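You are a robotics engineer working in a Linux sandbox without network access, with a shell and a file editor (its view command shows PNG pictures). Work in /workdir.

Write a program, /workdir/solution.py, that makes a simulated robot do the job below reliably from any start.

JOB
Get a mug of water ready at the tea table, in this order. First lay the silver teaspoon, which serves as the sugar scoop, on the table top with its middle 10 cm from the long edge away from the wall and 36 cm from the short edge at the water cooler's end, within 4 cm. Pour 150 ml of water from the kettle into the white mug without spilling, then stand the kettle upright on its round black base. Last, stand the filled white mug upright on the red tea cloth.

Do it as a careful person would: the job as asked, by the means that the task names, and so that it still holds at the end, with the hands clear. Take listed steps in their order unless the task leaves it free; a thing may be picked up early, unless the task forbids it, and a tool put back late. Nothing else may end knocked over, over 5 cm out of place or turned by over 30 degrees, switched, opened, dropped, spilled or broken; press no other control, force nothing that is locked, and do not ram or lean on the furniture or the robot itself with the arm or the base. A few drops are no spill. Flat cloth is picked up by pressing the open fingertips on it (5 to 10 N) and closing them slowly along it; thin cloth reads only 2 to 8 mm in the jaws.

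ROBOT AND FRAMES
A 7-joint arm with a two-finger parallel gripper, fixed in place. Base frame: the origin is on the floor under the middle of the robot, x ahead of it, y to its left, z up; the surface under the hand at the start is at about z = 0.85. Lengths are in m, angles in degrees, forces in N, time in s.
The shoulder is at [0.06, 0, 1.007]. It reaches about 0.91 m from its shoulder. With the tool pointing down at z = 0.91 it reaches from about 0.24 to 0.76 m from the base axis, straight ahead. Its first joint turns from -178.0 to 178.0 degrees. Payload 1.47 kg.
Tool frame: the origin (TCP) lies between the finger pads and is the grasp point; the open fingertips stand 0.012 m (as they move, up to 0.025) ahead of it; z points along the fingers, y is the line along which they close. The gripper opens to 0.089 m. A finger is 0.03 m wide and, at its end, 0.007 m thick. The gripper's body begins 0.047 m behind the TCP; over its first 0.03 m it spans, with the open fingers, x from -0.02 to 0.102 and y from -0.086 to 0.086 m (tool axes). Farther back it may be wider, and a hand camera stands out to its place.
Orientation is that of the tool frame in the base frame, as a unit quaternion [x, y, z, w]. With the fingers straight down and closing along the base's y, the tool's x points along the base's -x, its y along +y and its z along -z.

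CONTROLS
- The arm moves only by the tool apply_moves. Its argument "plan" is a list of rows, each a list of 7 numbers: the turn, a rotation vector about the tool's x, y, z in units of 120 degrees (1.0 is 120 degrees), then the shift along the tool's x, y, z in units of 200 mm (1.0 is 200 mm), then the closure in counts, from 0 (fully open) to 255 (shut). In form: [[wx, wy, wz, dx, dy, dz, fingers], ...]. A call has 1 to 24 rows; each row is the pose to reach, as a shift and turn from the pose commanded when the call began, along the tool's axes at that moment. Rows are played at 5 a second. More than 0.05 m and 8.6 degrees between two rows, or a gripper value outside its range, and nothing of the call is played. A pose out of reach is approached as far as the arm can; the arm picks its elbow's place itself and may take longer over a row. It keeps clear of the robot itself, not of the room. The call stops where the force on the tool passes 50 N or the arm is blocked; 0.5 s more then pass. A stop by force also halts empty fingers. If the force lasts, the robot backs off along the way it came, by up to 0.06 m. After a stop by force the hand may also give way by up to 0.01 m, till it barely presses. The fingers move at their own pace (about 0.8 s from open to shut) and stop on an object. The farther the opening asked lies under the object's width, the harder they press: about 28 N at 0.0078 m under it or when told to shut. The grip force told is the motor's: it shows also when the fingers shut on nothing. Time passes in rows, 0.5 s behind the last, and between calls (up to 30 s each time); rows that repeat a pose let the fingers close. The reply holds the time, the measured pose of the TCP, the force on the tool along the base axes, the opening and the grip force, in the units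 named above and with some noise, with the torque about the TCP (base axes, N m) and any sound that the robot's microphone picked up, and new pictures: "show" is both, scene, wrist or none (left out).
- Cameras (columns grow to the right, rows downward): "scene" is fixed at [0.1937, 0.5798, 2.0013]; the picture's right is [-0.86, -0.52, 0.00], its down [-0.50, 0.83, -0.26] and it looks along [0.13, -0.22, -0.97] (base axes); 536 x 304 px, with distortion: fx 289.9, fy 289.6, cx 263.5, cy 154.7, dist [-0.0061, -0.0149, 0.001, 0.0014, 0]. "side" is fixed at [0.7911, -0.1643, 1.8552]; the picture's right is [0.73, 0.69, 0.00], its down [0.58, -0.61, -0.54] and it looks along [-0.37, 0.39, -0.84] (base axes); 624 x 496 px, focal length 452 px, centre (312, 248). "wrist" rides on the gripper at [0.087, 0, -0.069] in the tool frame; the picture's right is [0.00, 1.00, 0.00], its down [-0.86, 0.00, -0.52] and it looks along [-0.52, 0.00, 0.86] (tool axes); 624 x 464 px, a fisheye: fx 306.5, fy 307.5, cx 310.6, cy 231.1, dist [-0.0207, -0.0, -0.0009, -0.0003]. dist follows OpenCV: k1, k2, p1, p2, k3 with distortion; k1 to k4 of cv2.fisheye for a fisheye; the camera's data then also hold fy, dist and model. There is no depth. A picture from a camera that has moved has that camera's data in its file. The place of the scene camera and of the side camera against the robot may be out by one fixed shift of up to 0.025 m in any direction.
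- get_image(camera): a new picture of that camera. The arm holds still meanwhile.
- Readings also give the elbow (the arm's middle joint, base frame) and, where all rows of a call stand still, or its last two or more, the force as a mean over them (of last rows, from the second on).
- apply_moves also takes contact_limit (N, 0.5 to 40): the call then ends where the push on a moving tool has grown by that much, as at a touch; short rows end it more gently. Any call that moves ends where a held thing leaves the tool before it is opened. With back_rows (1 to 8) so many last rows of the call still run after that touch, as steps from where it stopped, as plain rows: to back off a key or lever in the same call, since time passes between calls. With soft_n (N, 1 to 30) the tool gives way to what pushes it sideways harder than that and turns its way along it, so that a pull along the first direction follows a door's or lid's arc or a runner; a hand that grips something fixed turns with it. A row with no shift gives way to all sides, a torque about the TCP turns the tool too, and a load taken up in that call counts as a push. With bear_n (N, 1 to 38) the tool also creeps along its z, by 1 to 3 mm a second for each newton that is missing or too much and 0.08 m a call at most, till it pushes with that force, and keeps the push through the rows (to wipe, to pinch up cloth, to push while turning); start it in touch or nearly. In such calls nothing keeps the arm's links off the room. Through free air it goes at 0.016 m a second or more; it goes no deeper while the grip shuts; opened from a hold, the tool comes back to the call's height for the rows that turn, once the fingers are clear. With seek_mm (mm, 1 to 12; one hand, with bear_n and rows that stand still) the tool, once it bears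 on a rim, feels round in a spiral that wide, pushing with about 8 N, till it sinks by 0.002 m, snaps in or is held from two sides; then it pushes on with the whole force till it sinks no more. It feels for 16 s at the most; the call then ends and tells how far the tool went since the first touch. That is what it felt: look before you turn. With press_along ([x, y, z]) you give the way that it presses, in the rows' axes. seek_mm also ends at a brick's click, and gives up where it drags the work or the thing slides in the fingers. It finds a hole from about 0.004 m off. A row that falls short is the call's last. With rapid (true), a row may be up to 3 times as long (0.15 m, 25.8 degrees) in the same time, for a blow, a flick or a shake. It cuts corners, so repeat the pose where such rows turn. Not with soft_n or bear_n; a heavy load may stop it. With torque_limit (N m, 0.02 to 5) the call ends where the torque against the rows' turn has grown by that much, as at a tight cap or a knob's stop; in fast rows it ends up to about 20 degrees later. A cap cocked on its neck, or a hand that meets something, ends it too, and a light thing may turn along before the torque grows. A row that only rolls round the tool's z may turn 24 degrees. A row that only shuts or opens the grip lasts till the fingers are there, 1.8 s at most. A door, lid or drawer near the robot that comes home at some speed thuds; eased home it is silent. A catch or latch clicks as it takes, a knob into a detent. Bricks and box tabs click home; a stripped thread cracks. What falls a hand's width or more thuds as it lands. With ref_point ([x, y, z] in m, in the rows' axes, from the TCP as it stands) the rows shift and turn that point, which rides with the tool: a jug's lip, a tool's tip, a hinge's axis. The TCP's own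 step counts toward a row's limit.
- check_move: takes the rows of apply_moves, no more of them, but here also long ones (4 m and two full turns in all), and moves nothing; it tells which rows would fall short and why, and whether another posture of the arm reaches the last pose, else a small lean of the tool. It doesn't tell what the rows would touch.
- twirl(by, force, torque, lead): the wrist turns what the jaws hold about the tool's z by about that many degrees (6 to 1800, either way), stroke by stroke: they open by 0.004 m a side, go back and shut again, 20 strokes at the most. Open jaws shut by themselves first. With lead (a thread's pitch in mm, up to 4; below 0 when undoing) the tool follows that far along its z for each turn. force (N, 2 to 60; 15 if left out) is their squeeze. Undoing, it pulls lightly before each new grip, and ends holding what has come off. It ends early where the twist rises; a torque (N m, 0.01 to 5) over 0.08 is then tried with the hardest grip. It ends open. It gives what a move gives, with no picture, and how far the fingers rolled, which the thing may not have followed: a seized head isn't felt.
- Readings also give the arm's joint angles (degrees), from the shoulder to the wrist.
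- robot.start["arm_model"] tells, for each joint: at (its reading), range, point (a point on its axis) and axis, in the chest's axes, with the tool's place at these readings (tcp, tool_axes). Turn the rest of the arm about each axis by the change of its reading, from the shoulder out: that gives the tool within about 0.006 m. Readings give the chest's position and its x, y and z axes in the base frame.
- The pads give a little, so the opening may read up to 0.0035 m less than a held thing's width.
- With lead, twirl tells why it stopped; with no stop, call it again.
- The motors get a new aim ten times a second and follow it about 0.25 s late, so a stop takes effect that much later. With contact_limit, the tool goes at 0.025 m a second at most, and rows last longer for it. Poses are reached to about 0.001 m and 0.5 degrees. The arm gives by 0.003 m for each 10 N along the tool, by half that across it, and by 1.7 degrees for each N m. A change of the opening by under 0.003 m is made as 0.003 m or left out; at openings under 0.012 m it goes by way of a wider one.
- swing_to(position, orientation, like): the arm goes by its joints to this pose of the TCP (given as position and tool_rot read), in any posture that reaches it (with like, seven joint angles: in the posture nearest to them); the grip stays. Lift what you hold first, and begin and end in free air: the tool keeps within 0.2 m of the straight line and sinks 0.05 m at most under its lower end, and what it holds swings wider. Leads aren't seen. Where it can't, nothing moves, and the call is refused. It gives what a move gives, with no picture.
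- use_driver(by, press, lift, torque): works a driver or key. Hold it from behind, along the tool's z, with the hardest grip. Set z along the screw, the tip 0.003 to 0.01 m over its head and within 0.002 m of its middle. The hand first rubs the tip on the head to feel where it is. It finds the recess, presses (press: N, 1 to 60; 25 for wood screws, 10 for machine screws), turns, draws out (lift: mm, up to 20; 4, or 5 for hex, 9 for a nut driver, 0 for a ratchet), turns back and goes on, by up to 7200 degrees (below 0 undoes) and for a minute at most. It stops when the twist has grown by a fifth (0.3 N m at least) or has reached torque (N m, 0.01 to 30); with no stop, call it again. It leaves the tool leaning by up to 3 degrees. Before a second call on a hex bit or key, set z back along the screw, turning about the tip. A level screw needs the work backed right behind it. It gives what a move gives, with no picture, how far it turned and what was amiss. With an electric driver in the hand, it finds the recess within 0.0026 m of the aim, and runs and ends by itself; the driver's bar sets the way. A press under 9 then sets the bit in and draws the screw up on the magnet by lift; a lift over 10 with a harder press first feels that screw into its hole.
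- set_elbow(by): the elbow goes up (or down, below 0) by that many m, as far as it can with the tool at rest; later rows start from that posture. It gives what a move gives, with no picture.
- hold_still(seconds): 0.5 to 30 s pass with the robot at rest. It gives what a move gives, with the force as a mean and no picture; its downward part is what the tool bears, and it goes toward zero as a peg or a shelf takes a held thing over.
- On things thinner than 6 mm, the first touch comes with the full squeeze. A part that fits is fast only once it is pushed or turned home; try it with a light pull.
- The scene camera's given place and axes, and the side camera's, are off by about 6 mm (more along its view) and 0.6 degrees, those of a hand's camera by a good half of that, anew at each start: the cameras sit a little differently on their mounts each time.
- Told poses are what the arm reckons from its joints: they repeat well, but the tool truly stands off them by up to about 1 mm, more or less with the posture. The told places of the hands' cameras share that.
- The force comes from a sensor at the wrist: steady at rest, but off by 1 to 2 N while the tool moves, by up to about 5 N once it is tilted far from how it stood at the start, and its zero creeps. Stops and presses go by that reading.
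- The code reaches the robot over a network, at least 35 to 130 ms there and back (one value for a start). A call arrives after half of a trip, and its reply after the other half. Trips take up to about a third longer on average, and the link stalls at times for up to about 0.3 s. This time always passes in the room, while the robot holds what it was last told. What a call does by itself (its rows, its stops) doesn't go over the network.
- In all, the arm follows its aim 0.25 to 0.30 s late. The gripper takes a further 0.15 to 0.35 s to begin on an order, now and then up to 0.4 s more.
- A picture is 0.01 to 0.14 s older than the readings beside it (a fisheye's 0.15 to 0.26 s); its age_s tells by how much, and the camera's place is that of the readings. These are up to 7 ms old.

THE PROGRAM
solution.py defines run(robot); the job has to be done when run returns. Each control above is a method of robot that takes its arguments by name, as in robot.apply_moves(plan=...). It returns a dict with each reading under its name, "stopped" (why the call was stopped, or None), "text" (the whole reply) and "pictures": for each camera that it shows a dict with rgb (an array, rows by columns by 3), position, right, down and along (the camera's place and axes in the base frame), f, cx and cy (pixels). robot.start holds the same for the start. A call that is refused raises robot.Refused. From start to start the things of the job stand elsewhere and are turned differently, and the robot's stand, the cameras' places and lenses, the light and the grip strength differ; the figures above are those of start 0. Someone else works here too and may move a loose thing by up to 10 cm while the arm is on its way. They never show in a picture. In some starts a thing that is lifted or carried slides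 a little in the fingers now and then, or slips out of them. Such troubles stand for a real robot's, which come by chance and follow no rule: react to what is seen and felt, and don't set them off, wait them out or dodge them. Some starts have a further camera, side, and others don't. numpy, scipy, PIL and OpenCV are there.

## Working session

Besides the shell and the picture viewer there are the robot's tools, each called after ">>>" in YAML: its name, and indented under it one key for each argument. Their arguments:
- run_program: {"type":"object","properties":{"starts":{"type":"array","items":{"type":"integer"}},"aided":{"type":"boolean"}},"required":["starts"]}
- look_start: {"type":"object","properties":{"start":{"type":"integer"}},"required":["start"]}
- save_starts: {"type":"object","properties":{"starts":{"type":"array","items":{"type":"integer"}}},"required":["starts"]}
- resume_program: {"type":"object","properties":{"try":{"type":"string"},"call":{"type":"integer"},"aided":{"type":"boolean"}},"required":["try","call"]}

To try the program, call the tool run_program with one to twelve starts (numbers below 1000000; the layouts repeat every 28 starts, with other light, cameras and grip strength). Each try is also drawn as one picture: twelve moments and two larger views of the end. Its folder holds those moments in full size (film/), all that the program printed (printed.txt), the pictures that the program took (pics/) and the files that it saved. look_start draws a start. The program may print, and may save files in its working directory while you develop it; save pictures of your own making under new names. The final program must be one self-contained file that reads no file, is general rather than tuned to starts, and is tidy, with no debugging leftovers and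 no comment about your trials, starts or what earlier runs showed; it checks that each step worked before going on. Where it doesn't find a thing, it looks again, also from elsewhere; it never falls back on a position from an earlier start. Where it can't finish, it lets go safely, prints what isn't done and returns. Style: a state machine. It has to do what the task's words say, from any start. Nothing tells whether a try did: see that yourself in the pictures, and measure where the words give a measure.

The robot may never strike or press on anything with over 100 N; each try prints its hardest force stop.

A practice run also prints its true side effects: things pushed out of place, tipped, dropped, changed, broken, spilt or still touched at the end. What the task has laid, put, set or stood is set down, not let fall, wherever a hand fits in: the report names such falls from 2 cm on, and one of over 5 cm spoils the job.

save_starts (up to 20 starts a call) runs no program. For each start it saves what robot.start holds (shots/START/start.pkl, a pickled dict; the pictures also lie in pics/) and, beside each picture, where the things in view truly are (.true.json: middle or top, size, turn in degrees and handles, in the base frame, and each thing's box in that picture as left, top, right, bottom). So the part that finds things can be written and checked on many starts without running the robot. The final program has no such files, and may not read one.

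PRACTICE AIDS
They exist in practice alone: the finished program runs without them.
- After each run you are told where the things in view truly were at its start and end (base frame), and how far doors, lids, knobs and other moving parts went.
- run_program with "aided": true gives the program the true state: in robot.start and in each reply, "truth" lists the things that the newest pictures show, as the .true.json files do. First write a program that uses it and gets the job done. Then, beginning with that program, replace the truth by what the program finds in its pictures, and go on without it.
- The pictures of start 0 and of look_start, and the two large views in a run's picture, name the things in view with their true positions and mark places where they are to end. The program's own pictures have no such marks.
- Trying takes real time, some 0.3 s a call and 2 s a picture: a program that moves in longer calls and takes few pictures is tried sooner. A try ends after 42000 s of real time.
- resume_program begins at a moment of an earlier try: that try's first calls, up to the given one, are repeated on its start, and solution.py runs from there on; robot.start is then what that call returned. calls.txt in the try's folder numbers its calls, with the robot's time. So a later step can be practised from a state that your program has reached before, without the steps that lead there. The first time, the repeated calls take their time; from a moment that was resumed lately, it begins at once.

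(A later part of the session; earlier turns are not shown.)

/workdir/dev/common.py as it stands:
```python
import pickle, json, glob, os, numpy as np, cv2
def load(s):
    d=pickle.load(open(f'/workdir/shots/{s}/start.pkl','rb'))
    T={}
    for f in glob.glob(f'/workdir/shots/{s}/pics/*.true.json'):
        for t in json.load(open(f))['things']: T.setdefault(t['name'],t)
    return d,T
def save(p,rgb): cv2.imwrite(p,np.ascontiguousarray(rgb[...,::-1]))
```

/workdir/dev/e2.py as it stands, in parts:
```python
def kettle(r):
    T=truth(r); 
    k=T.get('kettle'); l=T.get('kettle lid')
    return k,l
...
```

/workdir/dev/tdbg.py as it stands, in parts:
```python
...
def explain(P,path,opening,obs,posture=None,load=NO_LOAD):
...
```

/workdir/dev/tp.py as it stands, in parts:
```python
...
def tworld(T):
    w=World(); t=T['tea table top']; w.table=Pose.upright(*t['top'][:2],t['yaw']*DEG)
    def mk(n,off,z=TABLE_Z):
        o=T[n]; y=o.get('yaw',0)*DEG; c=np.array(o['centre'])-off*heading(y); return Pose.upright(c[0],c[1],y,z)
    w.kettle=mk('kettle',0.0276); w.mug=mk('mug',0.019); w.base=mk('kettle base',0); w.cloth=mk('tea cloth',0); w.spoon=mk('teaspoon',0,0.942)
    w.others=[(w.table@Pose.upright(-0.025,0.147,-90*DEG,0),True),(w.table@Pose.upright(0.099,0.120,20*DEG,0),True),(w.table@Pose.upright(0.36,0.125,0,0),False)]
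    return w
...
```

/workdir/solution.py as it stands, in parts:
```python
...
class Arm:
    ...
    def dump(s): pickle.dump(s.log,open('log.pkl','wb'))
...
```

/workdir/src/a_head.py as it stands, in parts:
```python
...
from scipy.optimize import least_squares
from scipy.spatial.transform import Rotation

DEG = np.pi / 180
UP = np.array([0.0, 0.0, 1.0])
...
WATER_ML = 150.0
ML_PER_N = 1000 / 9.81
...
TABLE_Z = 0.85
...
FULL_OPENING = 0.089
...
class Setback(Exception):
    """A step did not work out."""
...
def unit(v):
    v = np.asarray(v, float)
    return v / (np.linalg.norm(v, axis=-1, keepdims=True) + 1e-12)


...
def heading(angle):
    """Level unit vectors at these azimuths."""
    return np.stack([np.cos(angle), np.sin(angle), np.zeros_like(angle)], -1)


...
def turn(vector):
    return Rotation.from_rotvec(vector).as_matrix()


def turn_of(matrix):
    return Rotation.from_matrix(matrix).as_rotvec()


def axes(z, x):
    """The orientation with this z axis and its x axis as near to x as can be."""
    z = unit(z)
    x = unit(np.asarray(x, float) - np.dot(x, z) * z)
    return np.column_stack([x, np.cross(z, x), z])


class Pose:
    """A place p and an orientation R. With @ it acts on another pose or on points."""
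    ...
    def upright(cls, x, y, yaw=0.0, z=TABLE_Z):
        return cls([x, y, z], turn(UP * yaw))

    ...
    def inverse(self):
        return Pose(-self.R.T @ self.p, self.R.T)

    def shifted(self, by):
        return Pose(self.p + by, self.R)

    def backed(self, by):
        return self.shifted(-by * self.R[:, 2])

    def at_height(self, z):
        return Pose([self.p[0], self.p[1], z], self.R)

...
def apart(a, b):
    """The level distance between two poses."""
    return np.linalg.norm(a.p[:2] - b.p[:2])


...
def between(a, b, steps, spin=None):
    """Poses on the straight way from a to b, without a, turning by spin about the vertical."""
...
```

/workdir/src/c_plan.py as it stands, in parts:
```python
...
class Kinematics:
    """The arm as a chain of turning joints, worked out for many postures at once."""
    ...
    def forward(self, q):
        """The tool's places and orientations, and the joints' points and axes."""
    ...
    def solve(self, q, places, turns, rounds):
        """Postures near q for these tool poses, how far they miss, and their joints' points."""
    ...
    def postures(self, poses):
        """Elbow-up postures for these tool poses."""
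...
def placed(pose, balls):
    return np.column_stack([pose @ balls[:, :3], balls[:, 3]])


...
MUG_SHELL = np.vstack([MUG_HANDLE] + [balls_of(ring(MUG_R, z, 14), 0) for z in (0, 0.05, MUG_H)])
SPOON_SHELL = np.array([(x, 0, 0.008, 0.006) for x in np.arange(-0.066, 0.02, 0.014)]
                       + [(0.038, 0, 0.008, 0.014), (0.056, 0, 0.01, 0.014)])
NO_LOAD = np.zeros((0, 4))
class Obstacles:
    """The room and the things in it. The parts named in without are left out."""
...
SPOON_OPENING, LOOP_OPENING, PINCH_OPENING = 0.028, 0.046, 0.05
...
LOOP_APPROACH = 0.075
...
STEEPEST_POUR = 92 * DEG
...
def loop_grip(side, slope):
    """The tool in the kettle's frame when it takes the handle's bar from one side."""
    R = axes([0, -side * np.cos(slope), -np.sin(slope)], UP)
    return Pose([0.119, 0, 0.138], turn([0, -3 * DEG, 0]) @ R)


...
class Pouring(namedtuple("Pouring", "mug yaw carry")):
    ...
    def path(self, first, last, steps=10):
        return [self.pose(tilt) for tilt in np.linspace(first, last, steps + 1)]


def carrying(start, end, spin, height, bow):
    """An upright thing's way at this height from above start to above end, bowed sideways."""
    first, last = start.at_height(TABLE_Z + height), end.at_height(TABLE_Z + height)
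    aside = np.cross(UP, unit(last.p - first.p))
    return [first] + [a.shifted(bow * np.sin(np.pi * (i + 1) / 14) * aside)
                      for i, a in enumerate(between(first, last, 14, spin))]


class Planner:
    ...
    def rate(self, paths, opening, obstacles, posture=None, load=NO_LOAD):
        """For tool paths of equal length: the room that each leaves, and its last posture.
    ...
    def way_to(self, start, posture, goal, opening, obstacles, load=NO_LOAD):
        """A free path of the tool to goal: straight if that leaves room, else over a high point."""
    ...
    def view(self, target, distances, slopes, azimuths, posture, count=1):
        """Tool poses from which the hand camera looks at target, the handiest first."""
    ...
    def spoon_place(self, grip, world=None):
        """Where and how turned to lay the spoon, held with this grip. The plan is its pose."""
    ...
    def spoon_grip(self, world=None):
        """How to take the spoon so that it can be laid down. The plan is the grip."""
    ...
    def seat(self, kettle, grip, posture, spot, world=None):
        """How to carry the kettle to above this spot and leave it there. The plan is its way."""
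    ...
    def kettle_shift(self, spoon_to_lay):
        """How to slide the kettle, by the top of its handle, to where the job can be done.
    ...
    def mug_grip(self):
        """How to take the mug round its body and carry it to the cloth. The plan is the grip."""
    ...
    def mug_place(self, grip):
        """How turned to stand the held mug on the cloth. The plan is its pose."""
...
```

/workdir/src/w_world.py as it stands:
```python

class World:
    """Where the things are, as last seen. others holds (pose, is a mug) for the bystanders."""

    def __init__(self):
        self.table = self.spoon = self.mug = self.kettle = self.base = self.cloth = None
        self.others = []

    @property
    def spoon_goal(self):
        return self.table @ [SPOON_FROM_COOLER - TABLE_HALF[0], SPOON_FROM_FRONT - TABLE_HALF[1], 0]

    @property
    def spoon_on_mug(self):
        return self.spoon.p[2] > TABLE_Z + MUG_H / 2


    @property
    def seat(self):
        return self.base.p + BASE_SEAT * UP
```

```bash
cd /workdir/src; cat > d_arm.py <<'EOF'


# ---------------------------------------------------------------------------------------------
# The arm
# ---------------------------------------------------------------------------------------------

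Pace = namedtuple("Pace", "speed spin")
BRISK, GENTLE, SLOW = Pace(0.15, 26 * DEG), Pace(0.08, 16 * DEG), Pace(0.025, 6 * DEG)
ROW_TIME, MOST_ROWS = 0.2, 24


def pose_in(reply):
    return Pose(reply["position"], Rotation.from_quat(reply["tool_rot"]).as_matrix())


class Arm:
    """Turns tool paths into the robot's rows, and keeps the newest readings."""

    def __init__(self, robot):
        self.robot, self.reply = robot, robot.start
        self.aim = self.pose
        self.opening = self.reply["opening"]

    @property
    def pose(self):
        return pose_in(self.reply)

    @property
    def posture(self):
        return np.radians(self.reply["joint angles"])

    @property
    def width(self):
        return self.reply["opening"]

    def play(self, poses, **options):
        """One call with a row for each pose. Tells why it stopped, if it did."""
        closure = int(np.clip(round(255 * (1 - self.opening / FULL_OPENING)), 0, 255))
        steps = [self.aim.inverse() @ pose for pose in poses]
        plan = [[*(turn_of(a.R) / (120 * DEG)).tolist(), *(a.p / 0.2).tolist(), closure]
                for a in steps]
        self.reply = self.robot.apply_moves(plan=plan, **options)
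        miss = poses[-1].inverse() @ self.pose
        strayed = np.linalg.norm(miss.p) > 0.006 or np.linalg.norm(turn_of(miss.R)) > 4 * DEG
        self.aim = self.pose if self.reply["stopped"] else poses[-1]
        return self.reply["stopped"] or ("the tool is off its way" if strayed else None)

    def travel(self, path, pace, **options):
        """Follows a path, easing in and out of each call. Tells why it stopped, if it did."""
        poses, times = [self.aim], [0.0]
        for pose in path:
            step = poses[-1].inverse() @ pose
            need = max(np.linalg.norm(step.p) / pace.speed,
                       np.linalg.norm(turn_of(step.R)) / pace.spin)
            poses.append(pose)
            times.append(times[-1] + need + 1e-4)
        calls = int(np.ceil(times[-1] / (ROW_TIME * (MOST_ROWS - 1))))
        rows = max(2, int(np.ceil(times[-1] / calls / ROW_TIME)))
        part = np.append(np.arange(1, rows + 1) / rows, 1)
        turns = Slerp(times, Rotation.from_matrix([a.R for a in poses]))
        for call in range(calls):
            at = np.minimum((call + part ** 2 * (3 - 2 * part)) / calls, 1) * times[-1]
            places = np.array([np.interp(at, times, x) for x in zip(*(a.p for a in poses))]).T
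            stop = self.play([Pose(*a) for a in zip(places, turns(at).as_matrix())], **options)
            if stop:
                return stop
        return None

    def move(self, path, pace=BRISK, **options):
        stop = self.travel(path, pace, **options)
        if stop:
            raise Setback(f"a move was cut short ({stop})")

    def feel(self, goal, force, speed=0.012):
        """Creeps toward goal. True if the push on the tool grew by force on the way."""
        rows = np.linalg.norm(goal.p - self.aim.p) / (speed * ROW_TIME)
        steps = between(self.aim, goal, max(1, int(np.ceil(rows))))
        return any(self.play(steps[i:i + MOST_ROWS], contact_limit=force)
                   for i in range(0, len(steps), MOST_ROWS))

    def set_opening(self, opening):
        if abs(opening - self.opening) > 0.001:
            self.opening = opening
            self.play([self.aim] * 6)

    def weigh(self, seconds):
        """The downward load on the tool. Its zero creeps, so only quick differences count."""
        self.reply = self.robot.hold_still(seconds=seconds)
        return -self.reply["mean force"][2]

    def picture(self, camera):
        return self.robot.get_image(camera=camera)["pictures"][camera]
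EOF
cat > e_job.py <<'EOF'


# ---------------------------------------------------------------------------------------------
# The job
# ---------------------------------------------------------------------------------------------

class State(Enum):
    SURVEY = auto()
    MAKE_ROOM = auto()
    TAKE_SPOON = auto()
    LAY_SPOON = auto()
    TAKE_KETTLE = auto()
    POUR = auto()
    SEAT_KETTLE = auto()
    TAKE_MUG = auto()
    SET_MUG = auto()
    RECOVER = auto()
    GIVE_UP = auto()
    DONE = auto()


MOST_VISITS = {State.SURVEY: 24, State.RECOVER: 12}
WIDTHS = {"spoon": (0.003, 0.016), "kettle": (0.016, 0.032), "mug": (0.068, 0.084)}
RELEASES = {"spoon": SPOON_OPENING, "kettle": LOOP_OPENING, "mug": FULL_OPENING}


class Job:
    """One method for each state. Each does its step, checks it and names the next state."""

    def __init__(self, robot):
        self.arm, self.world = Arm(robot), World()
        self.eyes = Eyes(self.arm, self.world)
        self.planner = Planner(Kinematics(robot.start), self.world)
        self.visits = Counter()
        self.held = self.grip = self.pouring = None
        self.poured = self.kettle_weight = 0.0

    def run(self):
        state = State.SURVEY
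        while state is not State.DONE:
            self.visits[state] += 1
            if self.visits[state] > MOST_VISITS.get(state, 6):
                state = State.GIVE_UP
            try:
                state = getattr(self, state.name.lower())()
            except (Setback, self.arm.robot.Refused) as trouble:
                print(f"{state.name}: {trouble}")
                state = State.RECOVER

    def to_do(self):
        """The parts of the job that are still open, in their order, with their first states."""
        world = self.world
        parts = (("the teaspoon is not laid at its place", State.TAKE_SPOON, world.spoon_laid),
                 ("the water is not poured", State.TAKE_KETTLE, self.filled),
                 ("the kettle is not on its base", State.TAKE_KETTLE, world.kettle_seated),
                 ("the mug is not on the tea cloth", State.TAKE_MUG, world.mug_on_cloth))
        return [(words, state) for words, state, done in parts if not done]

    @property
    def filled(self):
        return self.poured > WATER_ML - 8

    # Moves that the states share.

    def go_to(self, goal, without=(), load=NO_LOAD, pace=BRISK):
        arm = self.arm
        way = self.planner.way_to(arm.aim, arm.posture, goal, arm.width,
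                                  Obstacles(self.world, without), load)
        if way.plan is None:
            raise Setback("there is no free way")
        arm.move(way.plan, pace)

    def take(self, name, grip, approach, without):
        """Goes to a thing, looks at it again from near by, and closes the fingers on it."""
        arm, world = self.arm, self.world
        arm.set_opening(RELEASES[name])
        self.go_to((getattr(world, name) @ grip).backed(approach), without)
        self.eyes.look_closely(name)
        taken = getattr(world, name) @ grip
        arm.move([taken.backed(approach)], GENTLE)
        if arm.feel(taken, 5, 0.024):
            arm.move([taken.backed(approach)], GENTLE)
            raise Setback(f"the hand met something on its way to the {name}")
        arm.set_opening(0)
        self.held, self.grip = name, getattr(world, name).inverse() @ arm.pose
        self.check_grip()

    def check_grip(self):
        least, most = WIDTHS[self.held]
        if not least < self.arm.width < most:
            raise Setback(f"the {self.held} is not in the fingers")

    def carry(self, path, pace=GENTLE):
        """Moves the held thing along a path of its own poses."""
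        self.arm.move([pose @ self.grip for pose in path], pace)
        self.check_grip()

    @property
    def carried(self):
        return self.arm.aim @ self.grip.inverse()

    def set_down(self, place, force):
        """Lowers the held thing till it is borne, lets go and draws the hand out."""
        arm = self.arm
        self.carry([place.shifted(UP * 0.012)], SLOW)
        if not arm.feel((place @ self.grip).shifted(UP * -0.012), force):
            raise Setback(f"nothing bears the {self.held}")
        setattr(self.world, self.held, self.carried.at_height(place.p[2]))
        self.let_go()

    def let_go(self):
        arm = self.arm
        arm.set_opening(RELEASES[self.held])
        back = LOOP_APPROACH if self.held == "kettle" else 0.09
        self.held = self.pouring = None
        arm.move([arm.aim.backed(back)], GENTLE)

    # The states.

    def survey(self):
        world, arm = self.world, self.arm
        if world.table is None:
            self.eyes.find_table()
        cameras = []
        for x in sorted((-0.25, 0, 0.25), key=lambda x: np.linalg.norm(
                world.table @ [np.sign(x), 0, 0] - arm.aim.p) * abs(x) * 0 + x * np.sign(
                -(world.table.inverse() @ arm.aim.p)[0] + 1e-9)):
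            toward_wall = world.table.yaw + 90 * DEG
            views = self.planner.view(world.table @ [x, -0.1, 0], (0.52, 0.48, 0.44),
                                      np.array([80, 74]) * DEG,
                                      [toward_wall - 1.2 * x], arm.posture)
            if views:
                self.go_to(views[0])
                arm.set_opening(FULL_OPENING)
                cameras.append(self.eyes.look())
        self.eyes.find_things(cameras)
        open_parts = self.to_do()
        if not open_parts:
            print(f"Done, with about {self.poured:.0f} ml of water in the mug.")
        return open_parts[0][1] if open_parts else State.DONE

    def make_room(self):
        world, arm = self.world, self.arm
        shift = self.planner.kettle_shift(not world.spoon_laid)
        if shift.plan is None:
            raise Setback("there is no room to work")
        grip, way = shift.plan
        planned = world.kettle
        self.take("kettle", grip, 0.07, ())
        self.carry([world.kettle @ planned.inverse() @ a for a in way[:1]] + way[1:], SLOW)
        world.kettle = way[-1]
        self.let_go()
        return State.SURVEY

    def take_spoon(self):
        grip = self.planner.spoon_grip().plan
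        if grip is None:
            return State.MAKE_ROOM
        self.take("spoon", grip, 0.09, ())
        self.carry([self.carried.shifted(UP * 0.035)])
        return State.LAY_SPOON

    def lay_spoon(self):
        place = self.planner.spoon_place(self.grip).plan
        if place is None:
            raise Setback("there is no room for the spoon")
        above = place.at_height(max(self.carried.p[2], TABLE_Z + 0.03))
        self.go_to(above @ self.grip, ("spoon",), placed(self.grip.inverse(), SPOON_SHELL), GENTLE)
        self.carry([place.shifted(UP * 0.03)])
        self.set_down(place, 2)
        return State.SURVEY

    def take_kettle(self):
        arm = self.arm
        grip = self.planner.kettle_grip(not self.filled).plan
        if grip is None:
            return State.MAKE_ROOM
        self.take("kettle", grip, LOOP_APPROACH, ())
        self.eyes.learn_grip(self.grip)
        empty_hand = arm.weigh(1)
        self.carry([self.carried.shifted(UP * 0.025)], SLOW)
        self.kettle_weight = arm.weigh(1) - empty_hand
        if self.kettle_weight < 4:
            raise Setback("the kettle did not come up")
        self.grip = self.eyes.kettle_grip(self.grip)
        return State.SEAT_KETTLE if self.filled else State.POUR

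    def pour(self):
        arm = self.arm
        choice = self.planner.pour(self.world.kettle, self.grip, arm.posture)
        if choice.plan is None:
            raise Setback("there is no room to pour")
        pouring, way = choice.plan
        self.carry(way)
        self.eyes.look_at_mug()
        self.pouring = pouring
        onset = (77 - (self.kettle_weight - 12.5) * ML_PER_N / 26) * DEG
        dry = onset - 6 * DEG
        for first, last in ((0, 45 * DEG), (45 * DEG, dry)):
            self.grip = self.eyes.kettle_grip(self.grip)
            self.carry(pouring.path(first, last))
        self.grip = self.eyes.kettle_grip(self.grip)
        self.carry([pouring.pose(dry)], SLOW)
        self.meter(dry)
        self.carry(pouring.path(dry, 0))
        self.pouring = None
        self.grip = self.eyes.kettle_grip(self.grip)
        return State.SEAT_KETTLE

    def meter(self, dry):
        arm, pouring = self.arm, self.pouring
        full, tilt, poured, then = arm.weigh(2), dry, 0.0, arm.reply["time"]
        flow = 0.0
        while tilt < STEEPEST_POUR:
            coming = poured + 2.5 * flow
            tilt += np.clip((WATER_ML + 6 - coming) / 26, 0, 1.0) * DEG
            arm.play([pouring.pose(tilt) @ self.grip])
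            now = (full - arm.weigh(0.5)) * ML_PER_N
            flow, poured, then = (now - poured) / (arm.reply["time"] - then), now, arm.reply["time"]
            print(f"t {then:.1f} tilt {tilt / DEG:.1f} poured {poured:.1f} flow {flow:.1f}")
            if poured + 0.8 * flow > WATER_ML:
                break
        arm.play([pouring.pose(tilt - 3 * DEG) @ self.grip, pouring.pose(dry) @ self.grip])
        for _ in range(3):
            self.poured = (full - arm.weigh(1)) * ML_PER_N
            print("poured", self.poured)

    def seat_kettle(self):
        world = self.world
        self.eyes.look_at_base()
        way = self.planner.seat(self.carried, self.grip, self.arm.posture, world.seat).plan
        if way is None:
            raise Setback("there is no way to the base")
        self.carry(way)
        place = way[-1].at_height(world.seat[2])
        self.carry([place.shifted(UP * 0.022)])
        self.grip = self.eyes.kettle_grip(self.grip)
        self.set_down(place, 0.7 * (self.kettle_weight - self.poured / ML_PER_N))
        return State.SURVEY

    def take_mug(self):
        grip = self.planner.mug_grip().plan
        if grip is None:
            raise Setback("there is no room to take the mug")
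        self.take("mug", grip, 0.1, ())
        empty_hand = self.arm.weigh(1)
        self.carry([self.carried.shifted(UP * 0.018)], SLOW)
        print("mug weight", self.arm.weigh(1) - empty_hand)
        return State.SET_MUG

    def set_mug(self):
        place = self.planner.mug_place(self.grip).plan
        if place is None:
            raise Setback("there is no room on the cloth")
        self.go_to(place.shifted(UP * 0.018) @ self.grip, ("mug", "table"),
                   placed(self.grip.inverse(), MUG_SHELL), GENTLE)
        self.eyes.look_at_cloth()
        self.set_down(place, 3)
        return State.SURVEY

    def recover(self):
        if self.held:
            return State.GIVE_UP
        return State.SURVEY

    def give_up(self):
        for words, _ in self.to_do():
            print(f"Not done: {words}.")
        return State.DONE


def run(robot):
    Job(robot).run()
EOF
cat >> w_world.py <<'EOF'

    @property
    def spoon_laid(self):
        return self.spoon is not None and np.linalg.norm(self.spoon.p - self.spoon_goal) < 0.032

    @property
    def kettle_seated(self):
        return self.kettle is not None and np.linalg.norm(self.kettle.p - self.seat) < 0.012

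    @property
    def mug_on_cloth(self):
        return self.mug is not None and apart(self.mug, self.cloth) < 0.048
EOF
sed -i 's/from scipy.spatial.transform import Rotation$/from scipy.spatial.transform import Rotation, Slerp/' a_head.py
cd ../dev; cat > spy.py <<'EOF'


# ===================================== DEV ONLY =====================================
import pickle, time as _time
def _tr(reply):
    T={}
    for t in reply.get('truth',[]) or []:
        n=t['name']
        while n in T: n+='+'
        T[n]=t
    return T
def _kpose(T):
    k=T['kettle']; l=T['kettle lid']
    y=-unit(l['axis']); d=np.array(l['centre'])-np.array(k['centre']); d-=y*(d@y)
    loc=axes([-0.0276,0,0.101],[0,1,0]); R=axes(d,y)@loc.T
    if (np.array(l['pivot'])-l['centre'])@R[:,0]<0: R=axes(d,-y)@loc.T
    return Pose(np.array(l['centre'])-R@[0,0,0.199],R)
class Spy:
    def __init__(s,robot):
        s._r=robot; s.start=robot.start; s.Refused=robot.Refused; s.log=[]; s.T=_tr(robot.start); s.n=0; s.tag=''; s.last=robot.start
        s._keep('start',{},robot.start)
    def _keep(s,name,kw,r):
        e={k:v for k,v in r.items() if k not in('pictures','text')}
        e['pictures']={c:{k:v for k,v in p.items() if k!='rgb'} for c,p in (r.get('pictures') or {}).items()}
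        e.update(call=name,n=s.n,tag=s.tag,kw={k:v for k,v in kw.items() if k!='plan'}); s.log.append(e)
        if 'position' in r: s.last=r
        T=_tr(r)
        for k,t in T.items():
            if k in s.T and 'centre' in t and not k.endswith('+') and k!='kettle lid':
                d=np.array(t['centre'])-s.T[k]['centre']; held=JOB and JOB.held
                if np.linalg.norm(d)>0.004 and not (held and held in k and k!='kettle base'):
                    print('   [moved]',s.n,s.tag,k,np.round(d,3),'yaw',s.T[k].get('yaw'),t.get('yaw'),'tilt',t.get('tilt'),'tcp dist %.2f'%np.linalg.norm(np.array(s.last['position'])-t['centre']))
        s.T.update(T)
        for line in r.get('text','').split('\n'):
            if any(w in line for w in('sound','heard','thud','click')): print('   [text]',s.n,line)
        if r.get('stopped') and not kw.get('contact_limit'): print('   [stop]',s.n,r['stopped'])
    def __getattr__(s,name):
        def f(**kw):
            r=getattr(s._r,name)(**kw); s.n+=1; s._keep(name,kw,r); return r
        return f
JOB=None
def _wrap_states():
    for st in State:
        n=st.name.lower()
        if hasattr(Job,n):
            def g(self,_f=getattr(Job,n),_n=n):
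                self.arm.robot.tag=_n; print('>>',_n,'call',self.arm.robot.n,'t',self.arm.reply['time']); return _f(self)
            setattr(Job,n,g)
_wrap_states()
def run(robot):
    global JOB
    spy=Spy(robot); t0=_time.process_time()
    try:
        JOB=Job(spy)
        if 'dev_main' in globals(): dev_main(JOB)
        else: JOB.run()
    finally:
        pickle.dump(spy.log,open('log.pkl','wb')); print('calls',spy.n,'sim',spy.last['time'],'cpu %.0f'%(_time.process_time()-t0))
EOF
cat > truth_eyes.py <<'EOF'

class Eyes:
    def __init__(s,arm,world): s.arm,s.world=arm,world
    @property
    def T(s): return s.arm.robot.T
    def look(s,tag='survey',cam='wrist'):
        old=s.arm.robot.tag; s.arm.robot.tag=old+':'+tag; p=s.arm.picture(cam); s.arm.robot.tag=old; return p
    def find_table(s):
        t=s.T['tea table top']; s.world.table=Pose.upright(*t['top'][:2],t['yaw']*DEG)
    def mk(s,o,off,z=None):
        y=o.get('yaw',0)*DEG; c=np.array(o['centre'])-off*heading(y)
        return Pose.upright(c[0],c[1],y,o['foot_top_z'][0] if z is None else z)
    def read(s,names):
        w,T=s.world,s.T
        for n in names:
            if n=='kettle': w.kettle=s.mk(T['kettle'],0.0276)
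            if n=='mug': w.mug=s.mk(T['mug'],0.019,TABLE_Z)
            if n=='base': w.base=s.mk(T['kettle base'],0,TABLE_Z)
            if n=='cloth': w.cloth=s.mk(T['tea cloth'],0,TABLE_Z)
            if n=='spoon': w.spoon=s.mk(T['teaspoon'],0,0.941 if T['teaspoon']['centre'][2]>0.9 else TABLE_Z)
    def find_things(s,cams):
        s.look('survey','scene'); w=s.world
        s.read(['kettle','mug','base','cloth','spoon'])
        w.others=[(w.table@Pose.upright(-0.025,0.147,-90*DEG,0),True),(w.table@Pose.upright(0.099,0.120,20*DEG,0),True),(w.table@Pose.upright(0.36,0.125,0,0),False)]
    def again(s,name):
        old=getattr(s.world,name); s.read([name])
        if apart(old,getattr(s.world,name))>0.015: raise Setback('the %s has moved'%name)
    def look_closely(s,name): s.look('close '+name); s.again(name)
    def learn_grip(s,grip): s.look('grip'); s.g0=grip
    def kettle_grip(s,grip):
        s.look('held'); g=_kpose(s.T).inverse()@s.arm.pose
        print('   in hand',np.round((g.p-s.g0.p)*1000),np.round(turn_of(s.g0.R@g.R.T)/DEG,1)); return g
    def look_at_mug(s): s.look('mug','scene'); s.again('mug')
    def look_at_base(s): s.look('base','scene'); s.again('base')
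    def look_at_cloth(s): s.look('cloth'); s.again('cloth')
EOF
cat > ../build.sh <<'EOF'
#!/bin/bash
# build.sh final | dev [extra files]
cd /workdir/src
mode=$1; shift
case $mode in
 final) cat a_head.py w_world.py b_*.py c_plan.py d_arm.py d_eyes.py e_job.py > ../solution.py;;
 dev) cat a_head.py w_world.py b_*.py c_plan.py d_arm.py d_eyes.py e_job.py ../dev/spy.py "${@/#/../dev/}" > ../solution.py;;
 truth) cat a_head.py w_world.py c_plan.py d_arm.py e_job.py ../dev/truth_eyes.py ../dev/spy.py "${@/#/../dev/}" > ../solution.py;;
esac
python3 -m py_compile ../solution.py && wc -l ../solution.py
EOF
chmod +x ../build.sh; ../build.sh truth
```

```text
1074 ../solution.py
```

>>> run_program:
  starts: [0]
  aided: true

```text
start 0: the program ran to its end; ended at 132 s after 87 calls; force stops 0; side effects: kettle tipped; kettle is still touched; picture: runs/009_start0/film.png
truly, at the start (base frame, m): teaspoon middle [0.461, 0.24, 0.951], turned -135.0 degrees; tea table top top [0.498, 0.357, 0.85], turned -45.0 degrees; kettle middle [0.42, 0.512, 0.948], turned -135.0 degrees; mug middle [0.448, 0.227, 0.897], turned -135.0 degrees; kettle base middle [0.284, 0.694, 0.861], turned -130.0 degrees; tea cloth middle [0.646, 0.078, 0.851], its own corners [[0.502, 0.089, 0.851], [0.656, -0.063, 0.851], [0.784, 0.064, 0.851], [0.63, 0.216, 0.851]], 100% lying open; kettle lid middle [0.44, 0.531, 1.049], turned to -0.0 degrees (shut 0.0, open 82.0)
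truly, at the end (base frame, m): teaspoon middle [0.339, 0.34, 0.857], turned -136.0 degrees; tea table top top [0.498, 0.357, 0.85], turned -45.0 degrees; kettle middle [0.368, 0.148, 1.061], turned -133.0 degrees; mug middle [0.448, 0.227, 0.897], turned -135.0 degrees; kettle base middle [0.284, 0.694, 0.861], turned -130.0 degrees; tea cloth middle [0.646, 0.078, 0.851], its own corners [[0.502, 0.089, 0.851], [0.656, -0.063, 0.851], [0.784, 0.064, 0.851], [0.63, 0.216, 0.851]], 100% lying open; kettle lid middle [0.441, 0.221, 1.046], turned to -0.0 degrees (shut 0.0, open 82.0); kettle switch middle [0.244, 0.161, 1.075], turned to -0.0 degrees (shut 0.0, open 14.0); mug middle [0.669, 0.364, 0.897], turned -25.0 degrees; mug middle [0.571, 0.465, 0.897], turned -135.0 degrees
truly, parts that move: kettle lid turns from 0 (shut) to 82 (open) degrees: -0 at the start, -0 to -0 on the way, -0 at the end; kettle switch turns from 0 (shut) to 14 (open) degrees: -0 at the start, -0 to -0 on the way, -0 at the end
>> survey call 0 t 0.0
>> take_spoon call 8 t 12.1
>> lay_spoon call 15 t 27.5
>> survey call 21 t 42.6
>> take_kettle call 29 t 53.9
   in hand [-0. -0.  0.] [ 1.7 -2.1 -2. ]
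>> pour call 40 t 75.7
   in hand [ 0. -1.  0.] [ 3.6 -5.7 -4.3]
   in hand [-1.  0.  0.] [ 3.5 -0.5 -4.4]
   in hand [-1.  2.  2.] [ 5.8  0.4 -4. ]
t 99.4 tilt 68.7 poured -7.1 flow -3.8
t 101.4 tilt 69.7 poured -12.2 flow -2.5
t 103.3 tilt 70.7 poured -7.1 flow 2.7
t 105.2 tilt 71.7 poured -14.3 flow -3.8
t 107.0 tilt 72.7 poured -17.3 flow -1.7
t 108.9 tilt 73.7 poured -11.2 flow 3.2
t 110.8 tilt 74.7 poured 2.0 flow 7.0
t 112.7 tilt 75.7 poured -4.1 flow -3.2
t 114.6 tilt 76.7 poured 1.0 flow 2.7
t 116.4 tilt 77.7 poured 10.2 flow 5.1
t 118.3 tilt 78.7 poured 29.6 flow 10.2
t 120.2 tilt 79.7 poured 59.1 flow 15.6
t 122.1 tilt 80.7 poured 71.4 flow 6.4
t 124.0 tilt 81.7 poured 92.8 flow 11.3
t 125.9 tilt 82.7 poured 120.3 flow 14.5
t 127.8 tilt 82.7 poured 138.6 flow 9.7
t 129.7 tilt 82.7 poured 144.8 flow 3.2
t 131.6 tilt 82.8 poured 148.8 flow 2.1
POUR: row 2 steps farther than a row can; nothing moved
>> recover call 86 t 131.6
>> give_up call 86 t 131.6
Not done: the water is not poured.
Not done: the kettle is not on its base.
Not done: the mug is not on the tea cloth.
calls 86 sim 131.6 cpu 5
```

```bash
cd /workdir; cat dev/e5.py; python3 - <<'EOF'
s=open('src/e_job.py').read()
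s=s.replace("arm.play([pouring.pose(tilt - 3 * DEG) @ self.grip, pouring.pose(dry) @ self.grip])","arm.play([a @ self.grip for a in pouring.path(tilt, dry, 5)[1:]])")
s=s.replace("dry = onset - 6 * DEG","dry = onset - 4 * DEG")
s=s.replace("        onset = (77","        print('kettle weight', self.kettle_weight)\n        onset = (77")
s=s.replace("arm.weigh(1)) * ML_PER_N\n            print","arm.weigh(2)) * ML_PER_N\n            print")
s=s.replace("arm.weigh(1)","arm.weigh(2)")
open('src/e_job.py','w').write(s)
EOF
./build.sh truth
```

```text
def run(robot):
    D=[]
    for i in range(220):
        r=robot.hold_still(seconds=1.5); D.append([r['time'],*r['mean force'],*r['moment']])
    np.save('noise.npy',np.array(D))
1075 ../solution.py
```

>>> run_program:
  starts: [0]
  aided: true

```text
start 0: the program ran to its end; ended at 142 s after 87 calls; force stops 0; side effects: kettle is still touched; picture: runs/010_start0/film.png
truly, at the start (base frame, m): teaspoon middle [0.461, 0.24, 0.951], turned -135.0 degrees; tea table top top [0.498, 0.357, 0.85], turned -45.0 degrees; kettle middle [0.42, 0.512, 0.948], turned -135.0 degrees; mug middle [0.448, 0.227, 0.897], turned -135.0 degrees; kettle base middle [0.284, 0.694, 0.861], turned -130.0 degrees; tea cloth middle [0.646, 0.078, 0.851], its own corners [[0.502, 0.089, 0.851], [0.656, -0.063, 0.851], [0.784, 0.064, 0.851], [0.63, 0.216, 0.851]], 100% lying open; kettle lid middle [0.44, 0.531, 1.049], turned to -0.0 degrees (shut 0.0, open 82.0)
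truly, at the end (base frame, m): teaspoon middle [0.338, 0.34, 0.857], turned -136.0 degrees; tea table top top [0.498, 0.357, 0.85], turned -45.0 degrees; kettle middle [0.331, 0.108, 1.075], turned -136.0 degrees; mug middle [0.448, 0.227, 0.897], turned -135.0 degrees; kettle base middle [0.284, 0.694, 0.861], turned -130.0 degrees; tea cloth middle [0.646, 0.078, 0.851], its own corners [[0.502, 0.089, 0.851], [0.656, -0.063, 0.851], [0.784, 0.064, 0.851], [0.63, 0.216, 0.851]], 100% lying open; kettle lid middle [0.353, 0.129, 1.176], turned to -0.0 degrees (shut 0.0, open 82.0); kettle switch middle [0.246, 0.159, 0.999], turned to 0.0 degrees (shut 0.0, open 14.0)
truly, parts that move: kettle lid turns from 0 (shut) to 82 (open) degrees: -0 at the start, -0 to -0 on the way, -0 at the end; kettle switch turns from 0 (shut) to 14 (open) degrees: -0 at the start, -0 to -0 on the way, 0 at the end
>> survey call 0 t 0.0
>> take_spoon call 8 t 12.1
>> lay_spoon call 15 t 27.4
>> survey call 21 t 42.5
>> take_kettle call 29 t 53.7
   in hand [-0. -0.  1.] [ 1.9 -2.6 -2. ]
>> pour call 40 t 77.3
kettle weight 13.02
   in hand [-1.  3.  2.] [ 4.4 -5.4 -3.3]
   in hand [-1.  3.  2.] [ 5.1 -0.4 -3.4]
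   in hand [-1.  3.  3.] [ 4.8  0.  -3. ]
t 99.8 tilt 72.0 poured -4.1 flow -1.9
t 101.6 tilt 73.0 poured 7.1 flow 6.2
t 103.5 tilt 74.0 poured -3.1 flow -5.4
t 105.5 tilt 75.0 poured -7.1 flow -2.0
t 107.4 tilt 76.0 poured 8.2 flow 8.0
t 109.2 tilt 77.0 poured 2.0 flow -3.4
t 111.1 tilt 78.0 poured 34.7 flow 17.2
t 113.1 tilt 79.0 poured 47.9 flow 6.6
t 115.0 tilt 80.0 poured 61.2 flow 7.0
t 116.9 tilt 81.0 poured 82.6 flow 11.3
t 118.7 tilt 82.0 poured 112.1 flow 16.4
t 120.6 tilt 82.1 poured 130.5 flow 9.7
t 122.6 tilt 82.1 poured 138.6 flow 4.1
t 124.5 tilt 82.4 poured 137.6 flow -0.5
t 126.4 tilt 83.2 poured 154.9 flow 9.1
poured 158.00203873598375
poured 153.92456676860343
poured 152.9051987767584
   in hand [-1.  3.  3.] [ 5.6 -0.  -3.8]
>> seat_kettle call 86 t 141.4
SEAT_KETTLE: there is no way to the base
>> recover call 87 t 141.4
>> give_up call 87 t 141.4
Not done: the kettle is not on its base.
Not done: the mug is not on the tea cloth.
calls 87 sim 141.4 cpu 6
```

```bash
cd /workdir/dev; cat > t3.py <<'EOF'
from tdbg import *
d,T=load(0); w=tworld(T); P=Planner(Kinematics(d),w); w.spoon=Pose(w.spoon_goal,w.spoon.R)
L=pickle.load(open('../runs/010_start0/log.pkl','rb')); e=[x for x in L if 'position' in x][-1]
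tool=Pose(e['position'],Rotation.from_quat(e['tool_rot']).as_matrix()); q=np.radians(e['joint angles']); print(e['joint angles'])
g0=loop_grip(1,30*DEG); grip=Pose(g0.p,turn(-np.array([5.6,0,-3.8])*DEG)@g0.R); k=tool@grip.inverse(); print(k.p,k.tilt/DEG)
for g in (g0,grip):
  for spin in (-30,-15,0,15,30):
    seated=Pose(w.seat,turn(UP*(k.yaw+spin*DEG))); way=carrying(k,seated,spin*DEG,0.13,0)
    print(spin,P.rate([[a@g for a in way+[seated]]],LOOP_OPENING,Obstacles(w,('kettle','base','table')),q,placed(g.inverse(),KETTLE_SHELL))[0])
seated=Pose(w.seat,turn(UP*(k.yaw+15*DEG))); way=carrying(k,seated,15*DEG,0.13,0)
explain(P,[a@grip for a in way+[seated]],LOOP_OPENING,Obstacles(w,('kettle','base','table')),q,placed(grip.inverse(),KETTLE_SHELL))
EOF
python3 t3.py
```

```text
[96.3, 18.8, -122.7, 113.6, 28.3, 141.7, -162.3]
[0.35301873 0.12315765 0.97939413] 1.5843810928535347
-30 [-0.16390046]
-15 [-0.15273573]
0 [-0.01082313]
15 [-0.00220172]
30 [-0.00267664]
-30 [-0.15985212]
-15 [-0.16013623]
0 [-0.00334693]
15 [-0.00070095]
30 [-0.00049006]
0 clear 0.050 ball 59/28 [-0.123  0.203  0.04   0.   ] at [ 0.064 -0.19   0.128] own 0.042 miss 0.0003 slack 0.10 [  87   25 -116  113   28  145 -169]
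1 clear 0.040 ball 58/28 [-0.133  0.197  0.019  0.   ] at [ 0.054 -0.168  0.128] own 0.049 miss 0.0002 slack 0.02 [  86   35 -116  114   32  149 -174]
2 clear 0.035 ball 57/28 [-0.142  0.185 -0.     0.   ] at [ 0.043 -0.153  0.129] own 0.064 miss 0.0001 slack -0.01 [  88   42 -117  114   37  154 -175]
3 clear 0.035 ball 56/28 [-0.149  0.166 -0.014  0.   ] at [ 0.027 -0.143  0.13 ] own 0.083 miss 0.0001 slack 0.01 [  90   49 -117  114   43  158 -175]
4 clear 0.040 ball 55/28 [-0.154  0.144 -0.023  0.   ] at [ 0.006 -0.138  0.13 ] own 0.102 miss 0.0001 slack 0.06 [  91   54 -118  113   50  162 -171]
5 clear 0.056 ball 54/28 [-0.156  0.12  -0.024  0.   ] at [-0.021 -0.135  0.131] own 0.126 miss 0.0001 slack 0.16 [  93   60 -119  113   60  166 -166]
6 clear 0.079 ball 54/28 [-0.156  0.12  -0.024  0.   ] at [-0.053 -0.108  0.13 ] own 0.152 miss 0.0001 slack 0.17 [  95   63 -119  112   72  168 -156]
7 clear 0.110 ball 53/28 [-0.155  0.096 -0.018  0.   ] at [-0.087 -0.106  0.131] own 0.180 miss 0.0002 slack 0.23 [  99   62 -118  112   84  165 -143]
8 clear 0.118 ball 54/28 [-0.156  0.12  -0.024  0.   ] at [-0.118 -0.055  0.13 ] own 0.210 miss 0.0002 slack 0.38 [ 105   56 -113  111   89  156 -133]
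9 clear 0.127 ball 53/28 [-0.155  0.096 -0.018  0.   ] at [-0.151 -0.052  0.13 ] own 0.242 miss 0.0002 slack 0.56 [ 109   49 -107  107   90  146 -127]
10 clear 0.139 ball 42/28 [-0.062  0.076  0.127  0.016] at [-0.345 -0.085  0.155] own 0.275 miss 0.0002 slack 0.75 [ 110   41  -98  103   89  135 -122]
11 clear 0.108 ball 42/28 [-0.062  0.076  0.127  0.016] at [-0.376 -0.061  0.155] own 0.309 miss 0.0003 slack 0.93 [ 106   34  -85   97   86  125 -118]
12 clear 0.078 ball 42/28 [-0.062  0.076  0.127  0.016] at [-0.406 -0.037  0.155] own 0.345 miss 0.0004 slack 1.06 [  97   30  -68   90   83  116 -114]
13 clear 0.047 ball 42/28 [-0.062  0.076  0.127  0.016] at [-0.437 -0.013  0.155] own 0.381 miss 0.0003 slack 1.04 [  86   31  -52   82   82  111 -110]
14 clear 0.016 ball 42/28 [-0.062  0.076  0.127  0.016] at [-0.468  0.01   0.155] own 0.417 miss 0.0002 slack 0.86 [  77   35  -39   71   82  108 -106]
15 clear 0.016 ball 42/28 [-0.062  0.076  0.127  0.016] at [-0.468  0.01   0.044] own 0.417 miss 0.0001 slack 0.99 [  75   37  -31   82   78  100 -118]
```

View /workdir/runs/010_start0/film.png

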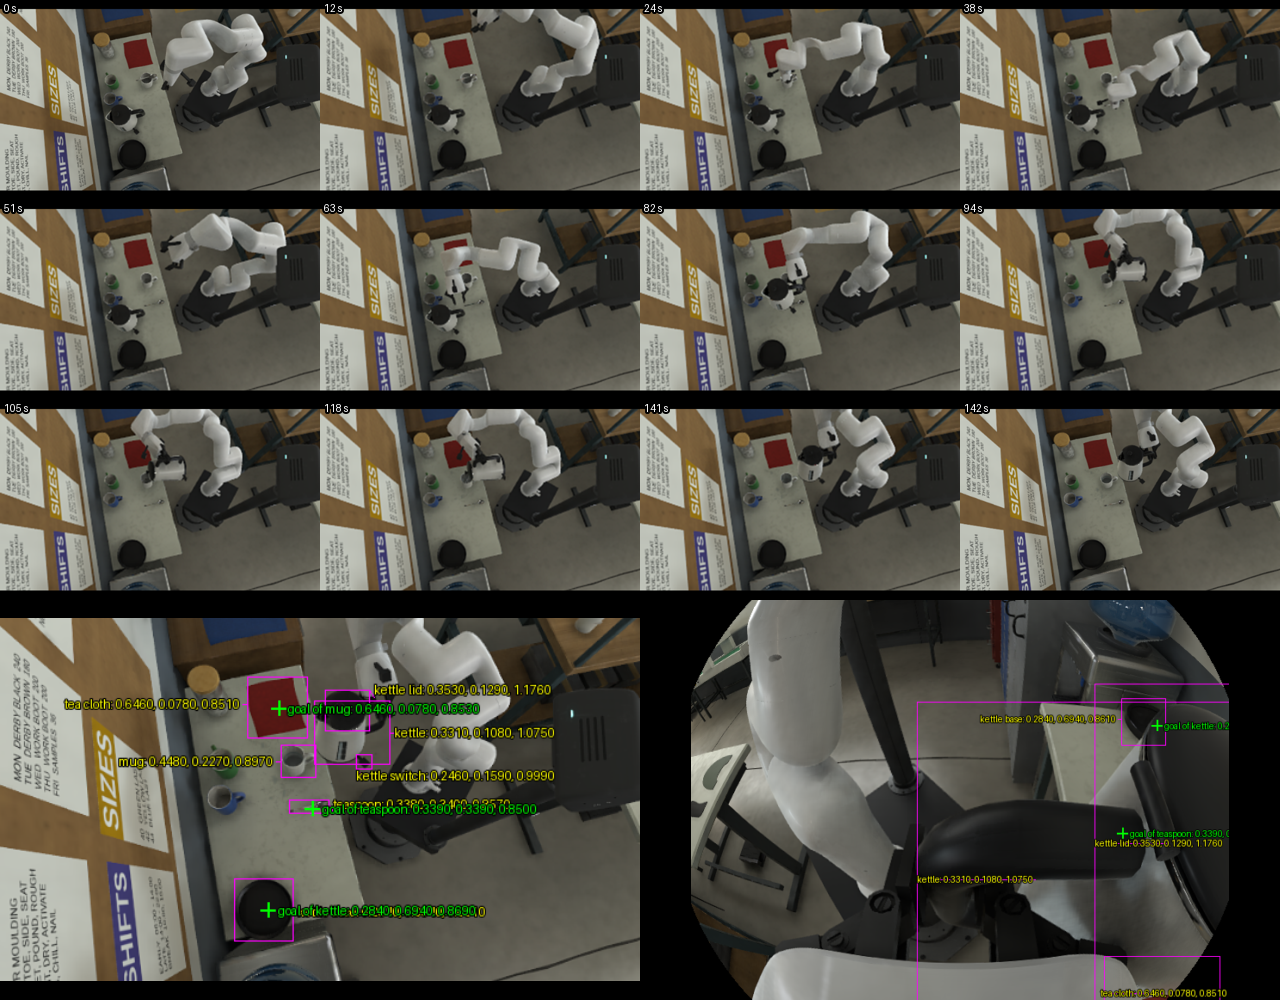

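```bash
cd /workdir/dev; cat > jl.py <<'EOF'
import pickle,sys,numpy as np
from scipy.spatial.transform import Rotation as Rot
L=pickle.load(open(sys.argv[1]+'/log.pkl','rb')); last=None
for e in L:
    if 'joint angles' in e:
        q=np.array(e['joint angles'])
        if last is None or np.abs(q-last).max()>6:
            R=Rot.from_quat(e['tool_rot']).as_matrix(); w=np.array(e['position'])-0.2*R[:,2]-[0.06,0,1.007]
            print(e['n'],e['tag'],e['time'],np.round(q).astype(int),'elbow',np.round(e['elbow'],2),'wrist r %.2f az %.0f z %.2f'%(np.hypot(*w[:2]),np.degrees(np.arctan2(w[1],w[0])),w[2])); last=q
EOF
python3 jl.py ../runs/010_start0
```

```text
0  0.0 [  49  -16    2   89    0  107 -129] elbow [ 0.04 -0.02  1.3 ] wrist r 0.35 az 51 z 0.42
1 survey 3.5 [ 41 -20   4  95  21 100 -72] elbow [ 0.02 -0.03  1.3 ] wrist r 0.34 az 50 z 0.42
2 survey 6.9 [ 26 -48  24 121  29  64 -16] elbow [-0.12 -0.06  1.24] wrist r 0.26 az 73 z 0.40
4 survey 9.5 [ 18 -48   6 125  20  64 -24] elbow [-0.11 -0.05  1.24] wrist r 0.23 az 30 z 0.40
6 survey 12.1 [ 10 -29  -7 114  15  58 -29] elbow [-0.03 -0.02  1.29] wrist r 0.33 az -1 z 0.40
10 take_spoon 17.9 [ 18  -3  12 105   0  77 -14] elbow [0.09 0.02 1.3 ] wrist r 0.47 az 31 z 0.25
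13 take_spoon 23.6 [ 18   0  13 117   0  63 -14] elbow [0.1  0.03 1.3 ] wrist r 0.47 az 31 z 0.16
16 lay_spoon 32.3 [ 26  -7  23 119   3  68   3] elbow [0.06 0.02 1.3 ] wrist r 0.44 az 51 z 0.19
17 lay_spoon 34.3 [ 26  -1  24 129   1  52   5] elbow [0.09 0.04 1.3 ] wrist r 0.44 az 51 z 0.10
21 lay_spoon 42.5 [ 26  -6  24 123   2  62   4] elbow [0.07 0.03 1.3 ] wrist r 0.44 az 51 z 0.16
22 survey 45.6 [ 39 -45  18 122  18  61  -8] elbow [-0.08 -0.1   1.25] wrist r 0.26 az 72 z 0.40
25 survey 51.1 [ 30 -47   0 125  11  62 -16] elbow [-0.09 -0.09  1.25] wrist r 0.23 az 30 z 0.40
27 survey 53.7 [ 23 -30 -16 114   7  57 -23] elbow [-0.03 -0.05  1.29] wrist r 0.33 az -1 z 0.40
31 take_kettle 62.5 [  65   28  -49   94   70  107 -125] elbow [0.17 0.14 1.25] wrist r 0.55 az 31 z 0.12
34 take_kettle 67.7 [  72   26  -46  102   71   96 -126] elbow [0.15 0.14 1.25] wrist r 0.53 az 38 z 0.08
41 pour 82.0 [  70   -6  -50  112   50  103 -118] elbow [ 0.1  -0.01  1.3 ] wrist r 0.43 az 24 z 0.20
42 pour 86.5 [  56  -33  -60  120   21  119 -121] elbow [ 0.02 -0.14  1.27] wrist r 0.35 az -12 z 0.21
45 pour 90.7 [ 111  -21 -104   97   31  135  -82] elbow [ 0.15 -0.09  1.28] wrist r 0.44 az 2 z 0.21
47 pour 93.8 [ 137  -38 -120   90   34  133  -44] elbow [ 0.24 -0.1   1.22] wrist r 0.50 az 8 z 0.14
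57 pour 104.4 [ 141  -39 -122   86   37  134  -37] elbow [ 0.25 -0.09  1.22] wrist r 0.51 az 9 z 0.14
65 pour 111.9 [ 144  -41 -123   84   39  134  -31] elbow [ 0.26 -0.09  1.21] wrist r 0.52 az 10 z 0.14
79 pour 125.3 [ 146  -43 -124   81   41  134  -24] elbow [ 0.27 -0.09  1.2 ] wrist r 0.53 az 11 z 0.14
81 pour 128.2 [ 138  -38 -120   90   34  133  -43] elbow [ 0.24 -0.1   1.22] wrist r 0.50 az 8 z 0.14
85 pour 141.4 [  96   19 -123  114   28  142 -162] elbow [0.1  0.07 1.29] wrist r 0.36 az -12 z 0.20
```

```bash
cd /workdir/dev; cat > t4.py <<'EOF'
from tp import *
d,T=load(0); K=Kinematics(d)
L=[e for e in pickle.load(open('../runs/010_start0/log.pkl','rb')) if 'joint angles' in e]
P=[Pose(e['position'],Rotation.from_quat(e['tool_rot']).as_matrix()) for e in L]; Q=np.radians([e['joint angles'] for e in L])
def step(q,a,W):
    for _ in range(3):
        p,R,pts,dirs=K.forward(q[None]); e=np.r_[a.p-p[0],0.3*turn_of(a.R@R[0].T)]
        J=np.concatenate([np.cross(dirs,p[:,None]-pts),0.3*dirs],2)[0].T
        q=q+W@J.T@np.linalg.solve(J@W@J.T+1e-5*np.eye(6),e)
    return q
for i in range(1,len(L)):
    if np.abs(Q[i]-Q[i-1]).max()>12*DEG:
        q=Q[i-1]
        for a in between(P[i-1],P[i],40): q=step(q,a,np.eye(7))
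        can=K.postures([P[i]])[0]
        print(L[i]['n'],np.round(Q[i]/DEG).astype(int),'minnorm err',np.round((q-Q[i])/DEG).astype(int),'canon',np.round(can/DEG).astype(int))
EOF
python3 t4.py
```

```text
1 [ 41 -20   4  95  21 100 -72] minnorm err [0 0 0 0 0 0 0] canon [ 50 -20  -2  95  19  99 -69]
2 [ 26 -48  24 121  29  64 -16] minnorm err [0 0 0 0 0 0 0] canon [ 71 -41   1 123  -7  58  11]
4 [ 18 -48   6 125  20  64 -24] minnorm err [-1  0  0  0  0  0  0] canon [ 33 -47  -1 126   9  62 -15]
6 [ 10 -29  -7 114  15  58 -29] minnorm err [0 0 0 0 0 0 0] canon [  3 -29  -3 114  19  59 -32]
10 [ 18  -3  12 105   0  77 -15] minnorm err [0 0 0 0 0 0 0] canon [ 31  -3   0 105   0  77 -14]
13 [ 18   0  13 117   0  63 -14] minnorm err [0 0 0 0 0 0 0] canon [ 31   0   0 117   0  63 -14]
16 [ 26  -7  23 119   3  68   3] minnorm err [0 0 0 0 0 0 0] canon [ 51  -7   0 119   0  68   6]
17 [ 26  -1  24 129   1  52   5] minnorm err [0 0 0 0 0 0 0] canon [ 51  -1   0 129   0  52   6]
21 [ 26  -6  24 123   2  62   4] minnorm err [0 0 0 0 0 0 0] canon [ 51  -5   0 123   0  62   5]
22 [ 39 -45  18 122  18  61  -8] minnorm err [0 0 0 0 0 0 0] canon [ 71 -41   1 122  -6  58  11]
25 [ 30 -47   0 125  11  62 -16] minnorm err [0 0 0 0 0 0 0] canon [ 32 -47  -1 125   9  62 -15]
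27 [ 23 -30 -16 114   7  57 -23] minnorm err [0 0 0 0 0 0 0] canon [  3 -28  -2 113  19  59 -32]
31 [  65   28  -49   94   70  107 -125] minnorm err [0 0 1 0 0 0 0] canon [  26   20    1   96   54   92 -119]
41 [  70   -6  -50  112   50  103 -118] minnorm err [ 5 -1 -5  0 -1 -1  0] canon [  22   -3   -4  112   53  106 -120]
42 [  56  -33  -60  120   21  119 -121] minnorm err [-2  2  1  0  1  1 -2] canon [ -16  -13   -3  118   28  131 -147]
45 [ 111  -21 -104   97   31  135  -82] minnorm err [-56  43  31  -6   4  21 -39] canon [ -3   8  -2  94  35 145 -99]
47 [ 137  -38 -120   90   34  133  -44] minnorm err [ 0  0 -1  0  0  0  0] canon [  2  25  -1  85  44 149 -66]
81 [ 138  -38 -120   90   34  133  -43] minnorm err [0 0 0 0 0 0 0] canon [  2  25  -1  85  44 149 -65]
85 [  96   19 -123  114   28  142 -162] minnorm err [-34 -51  58   5  -7 -21  44] canon [ -15   -9   -3  116   28  134 -145]
```

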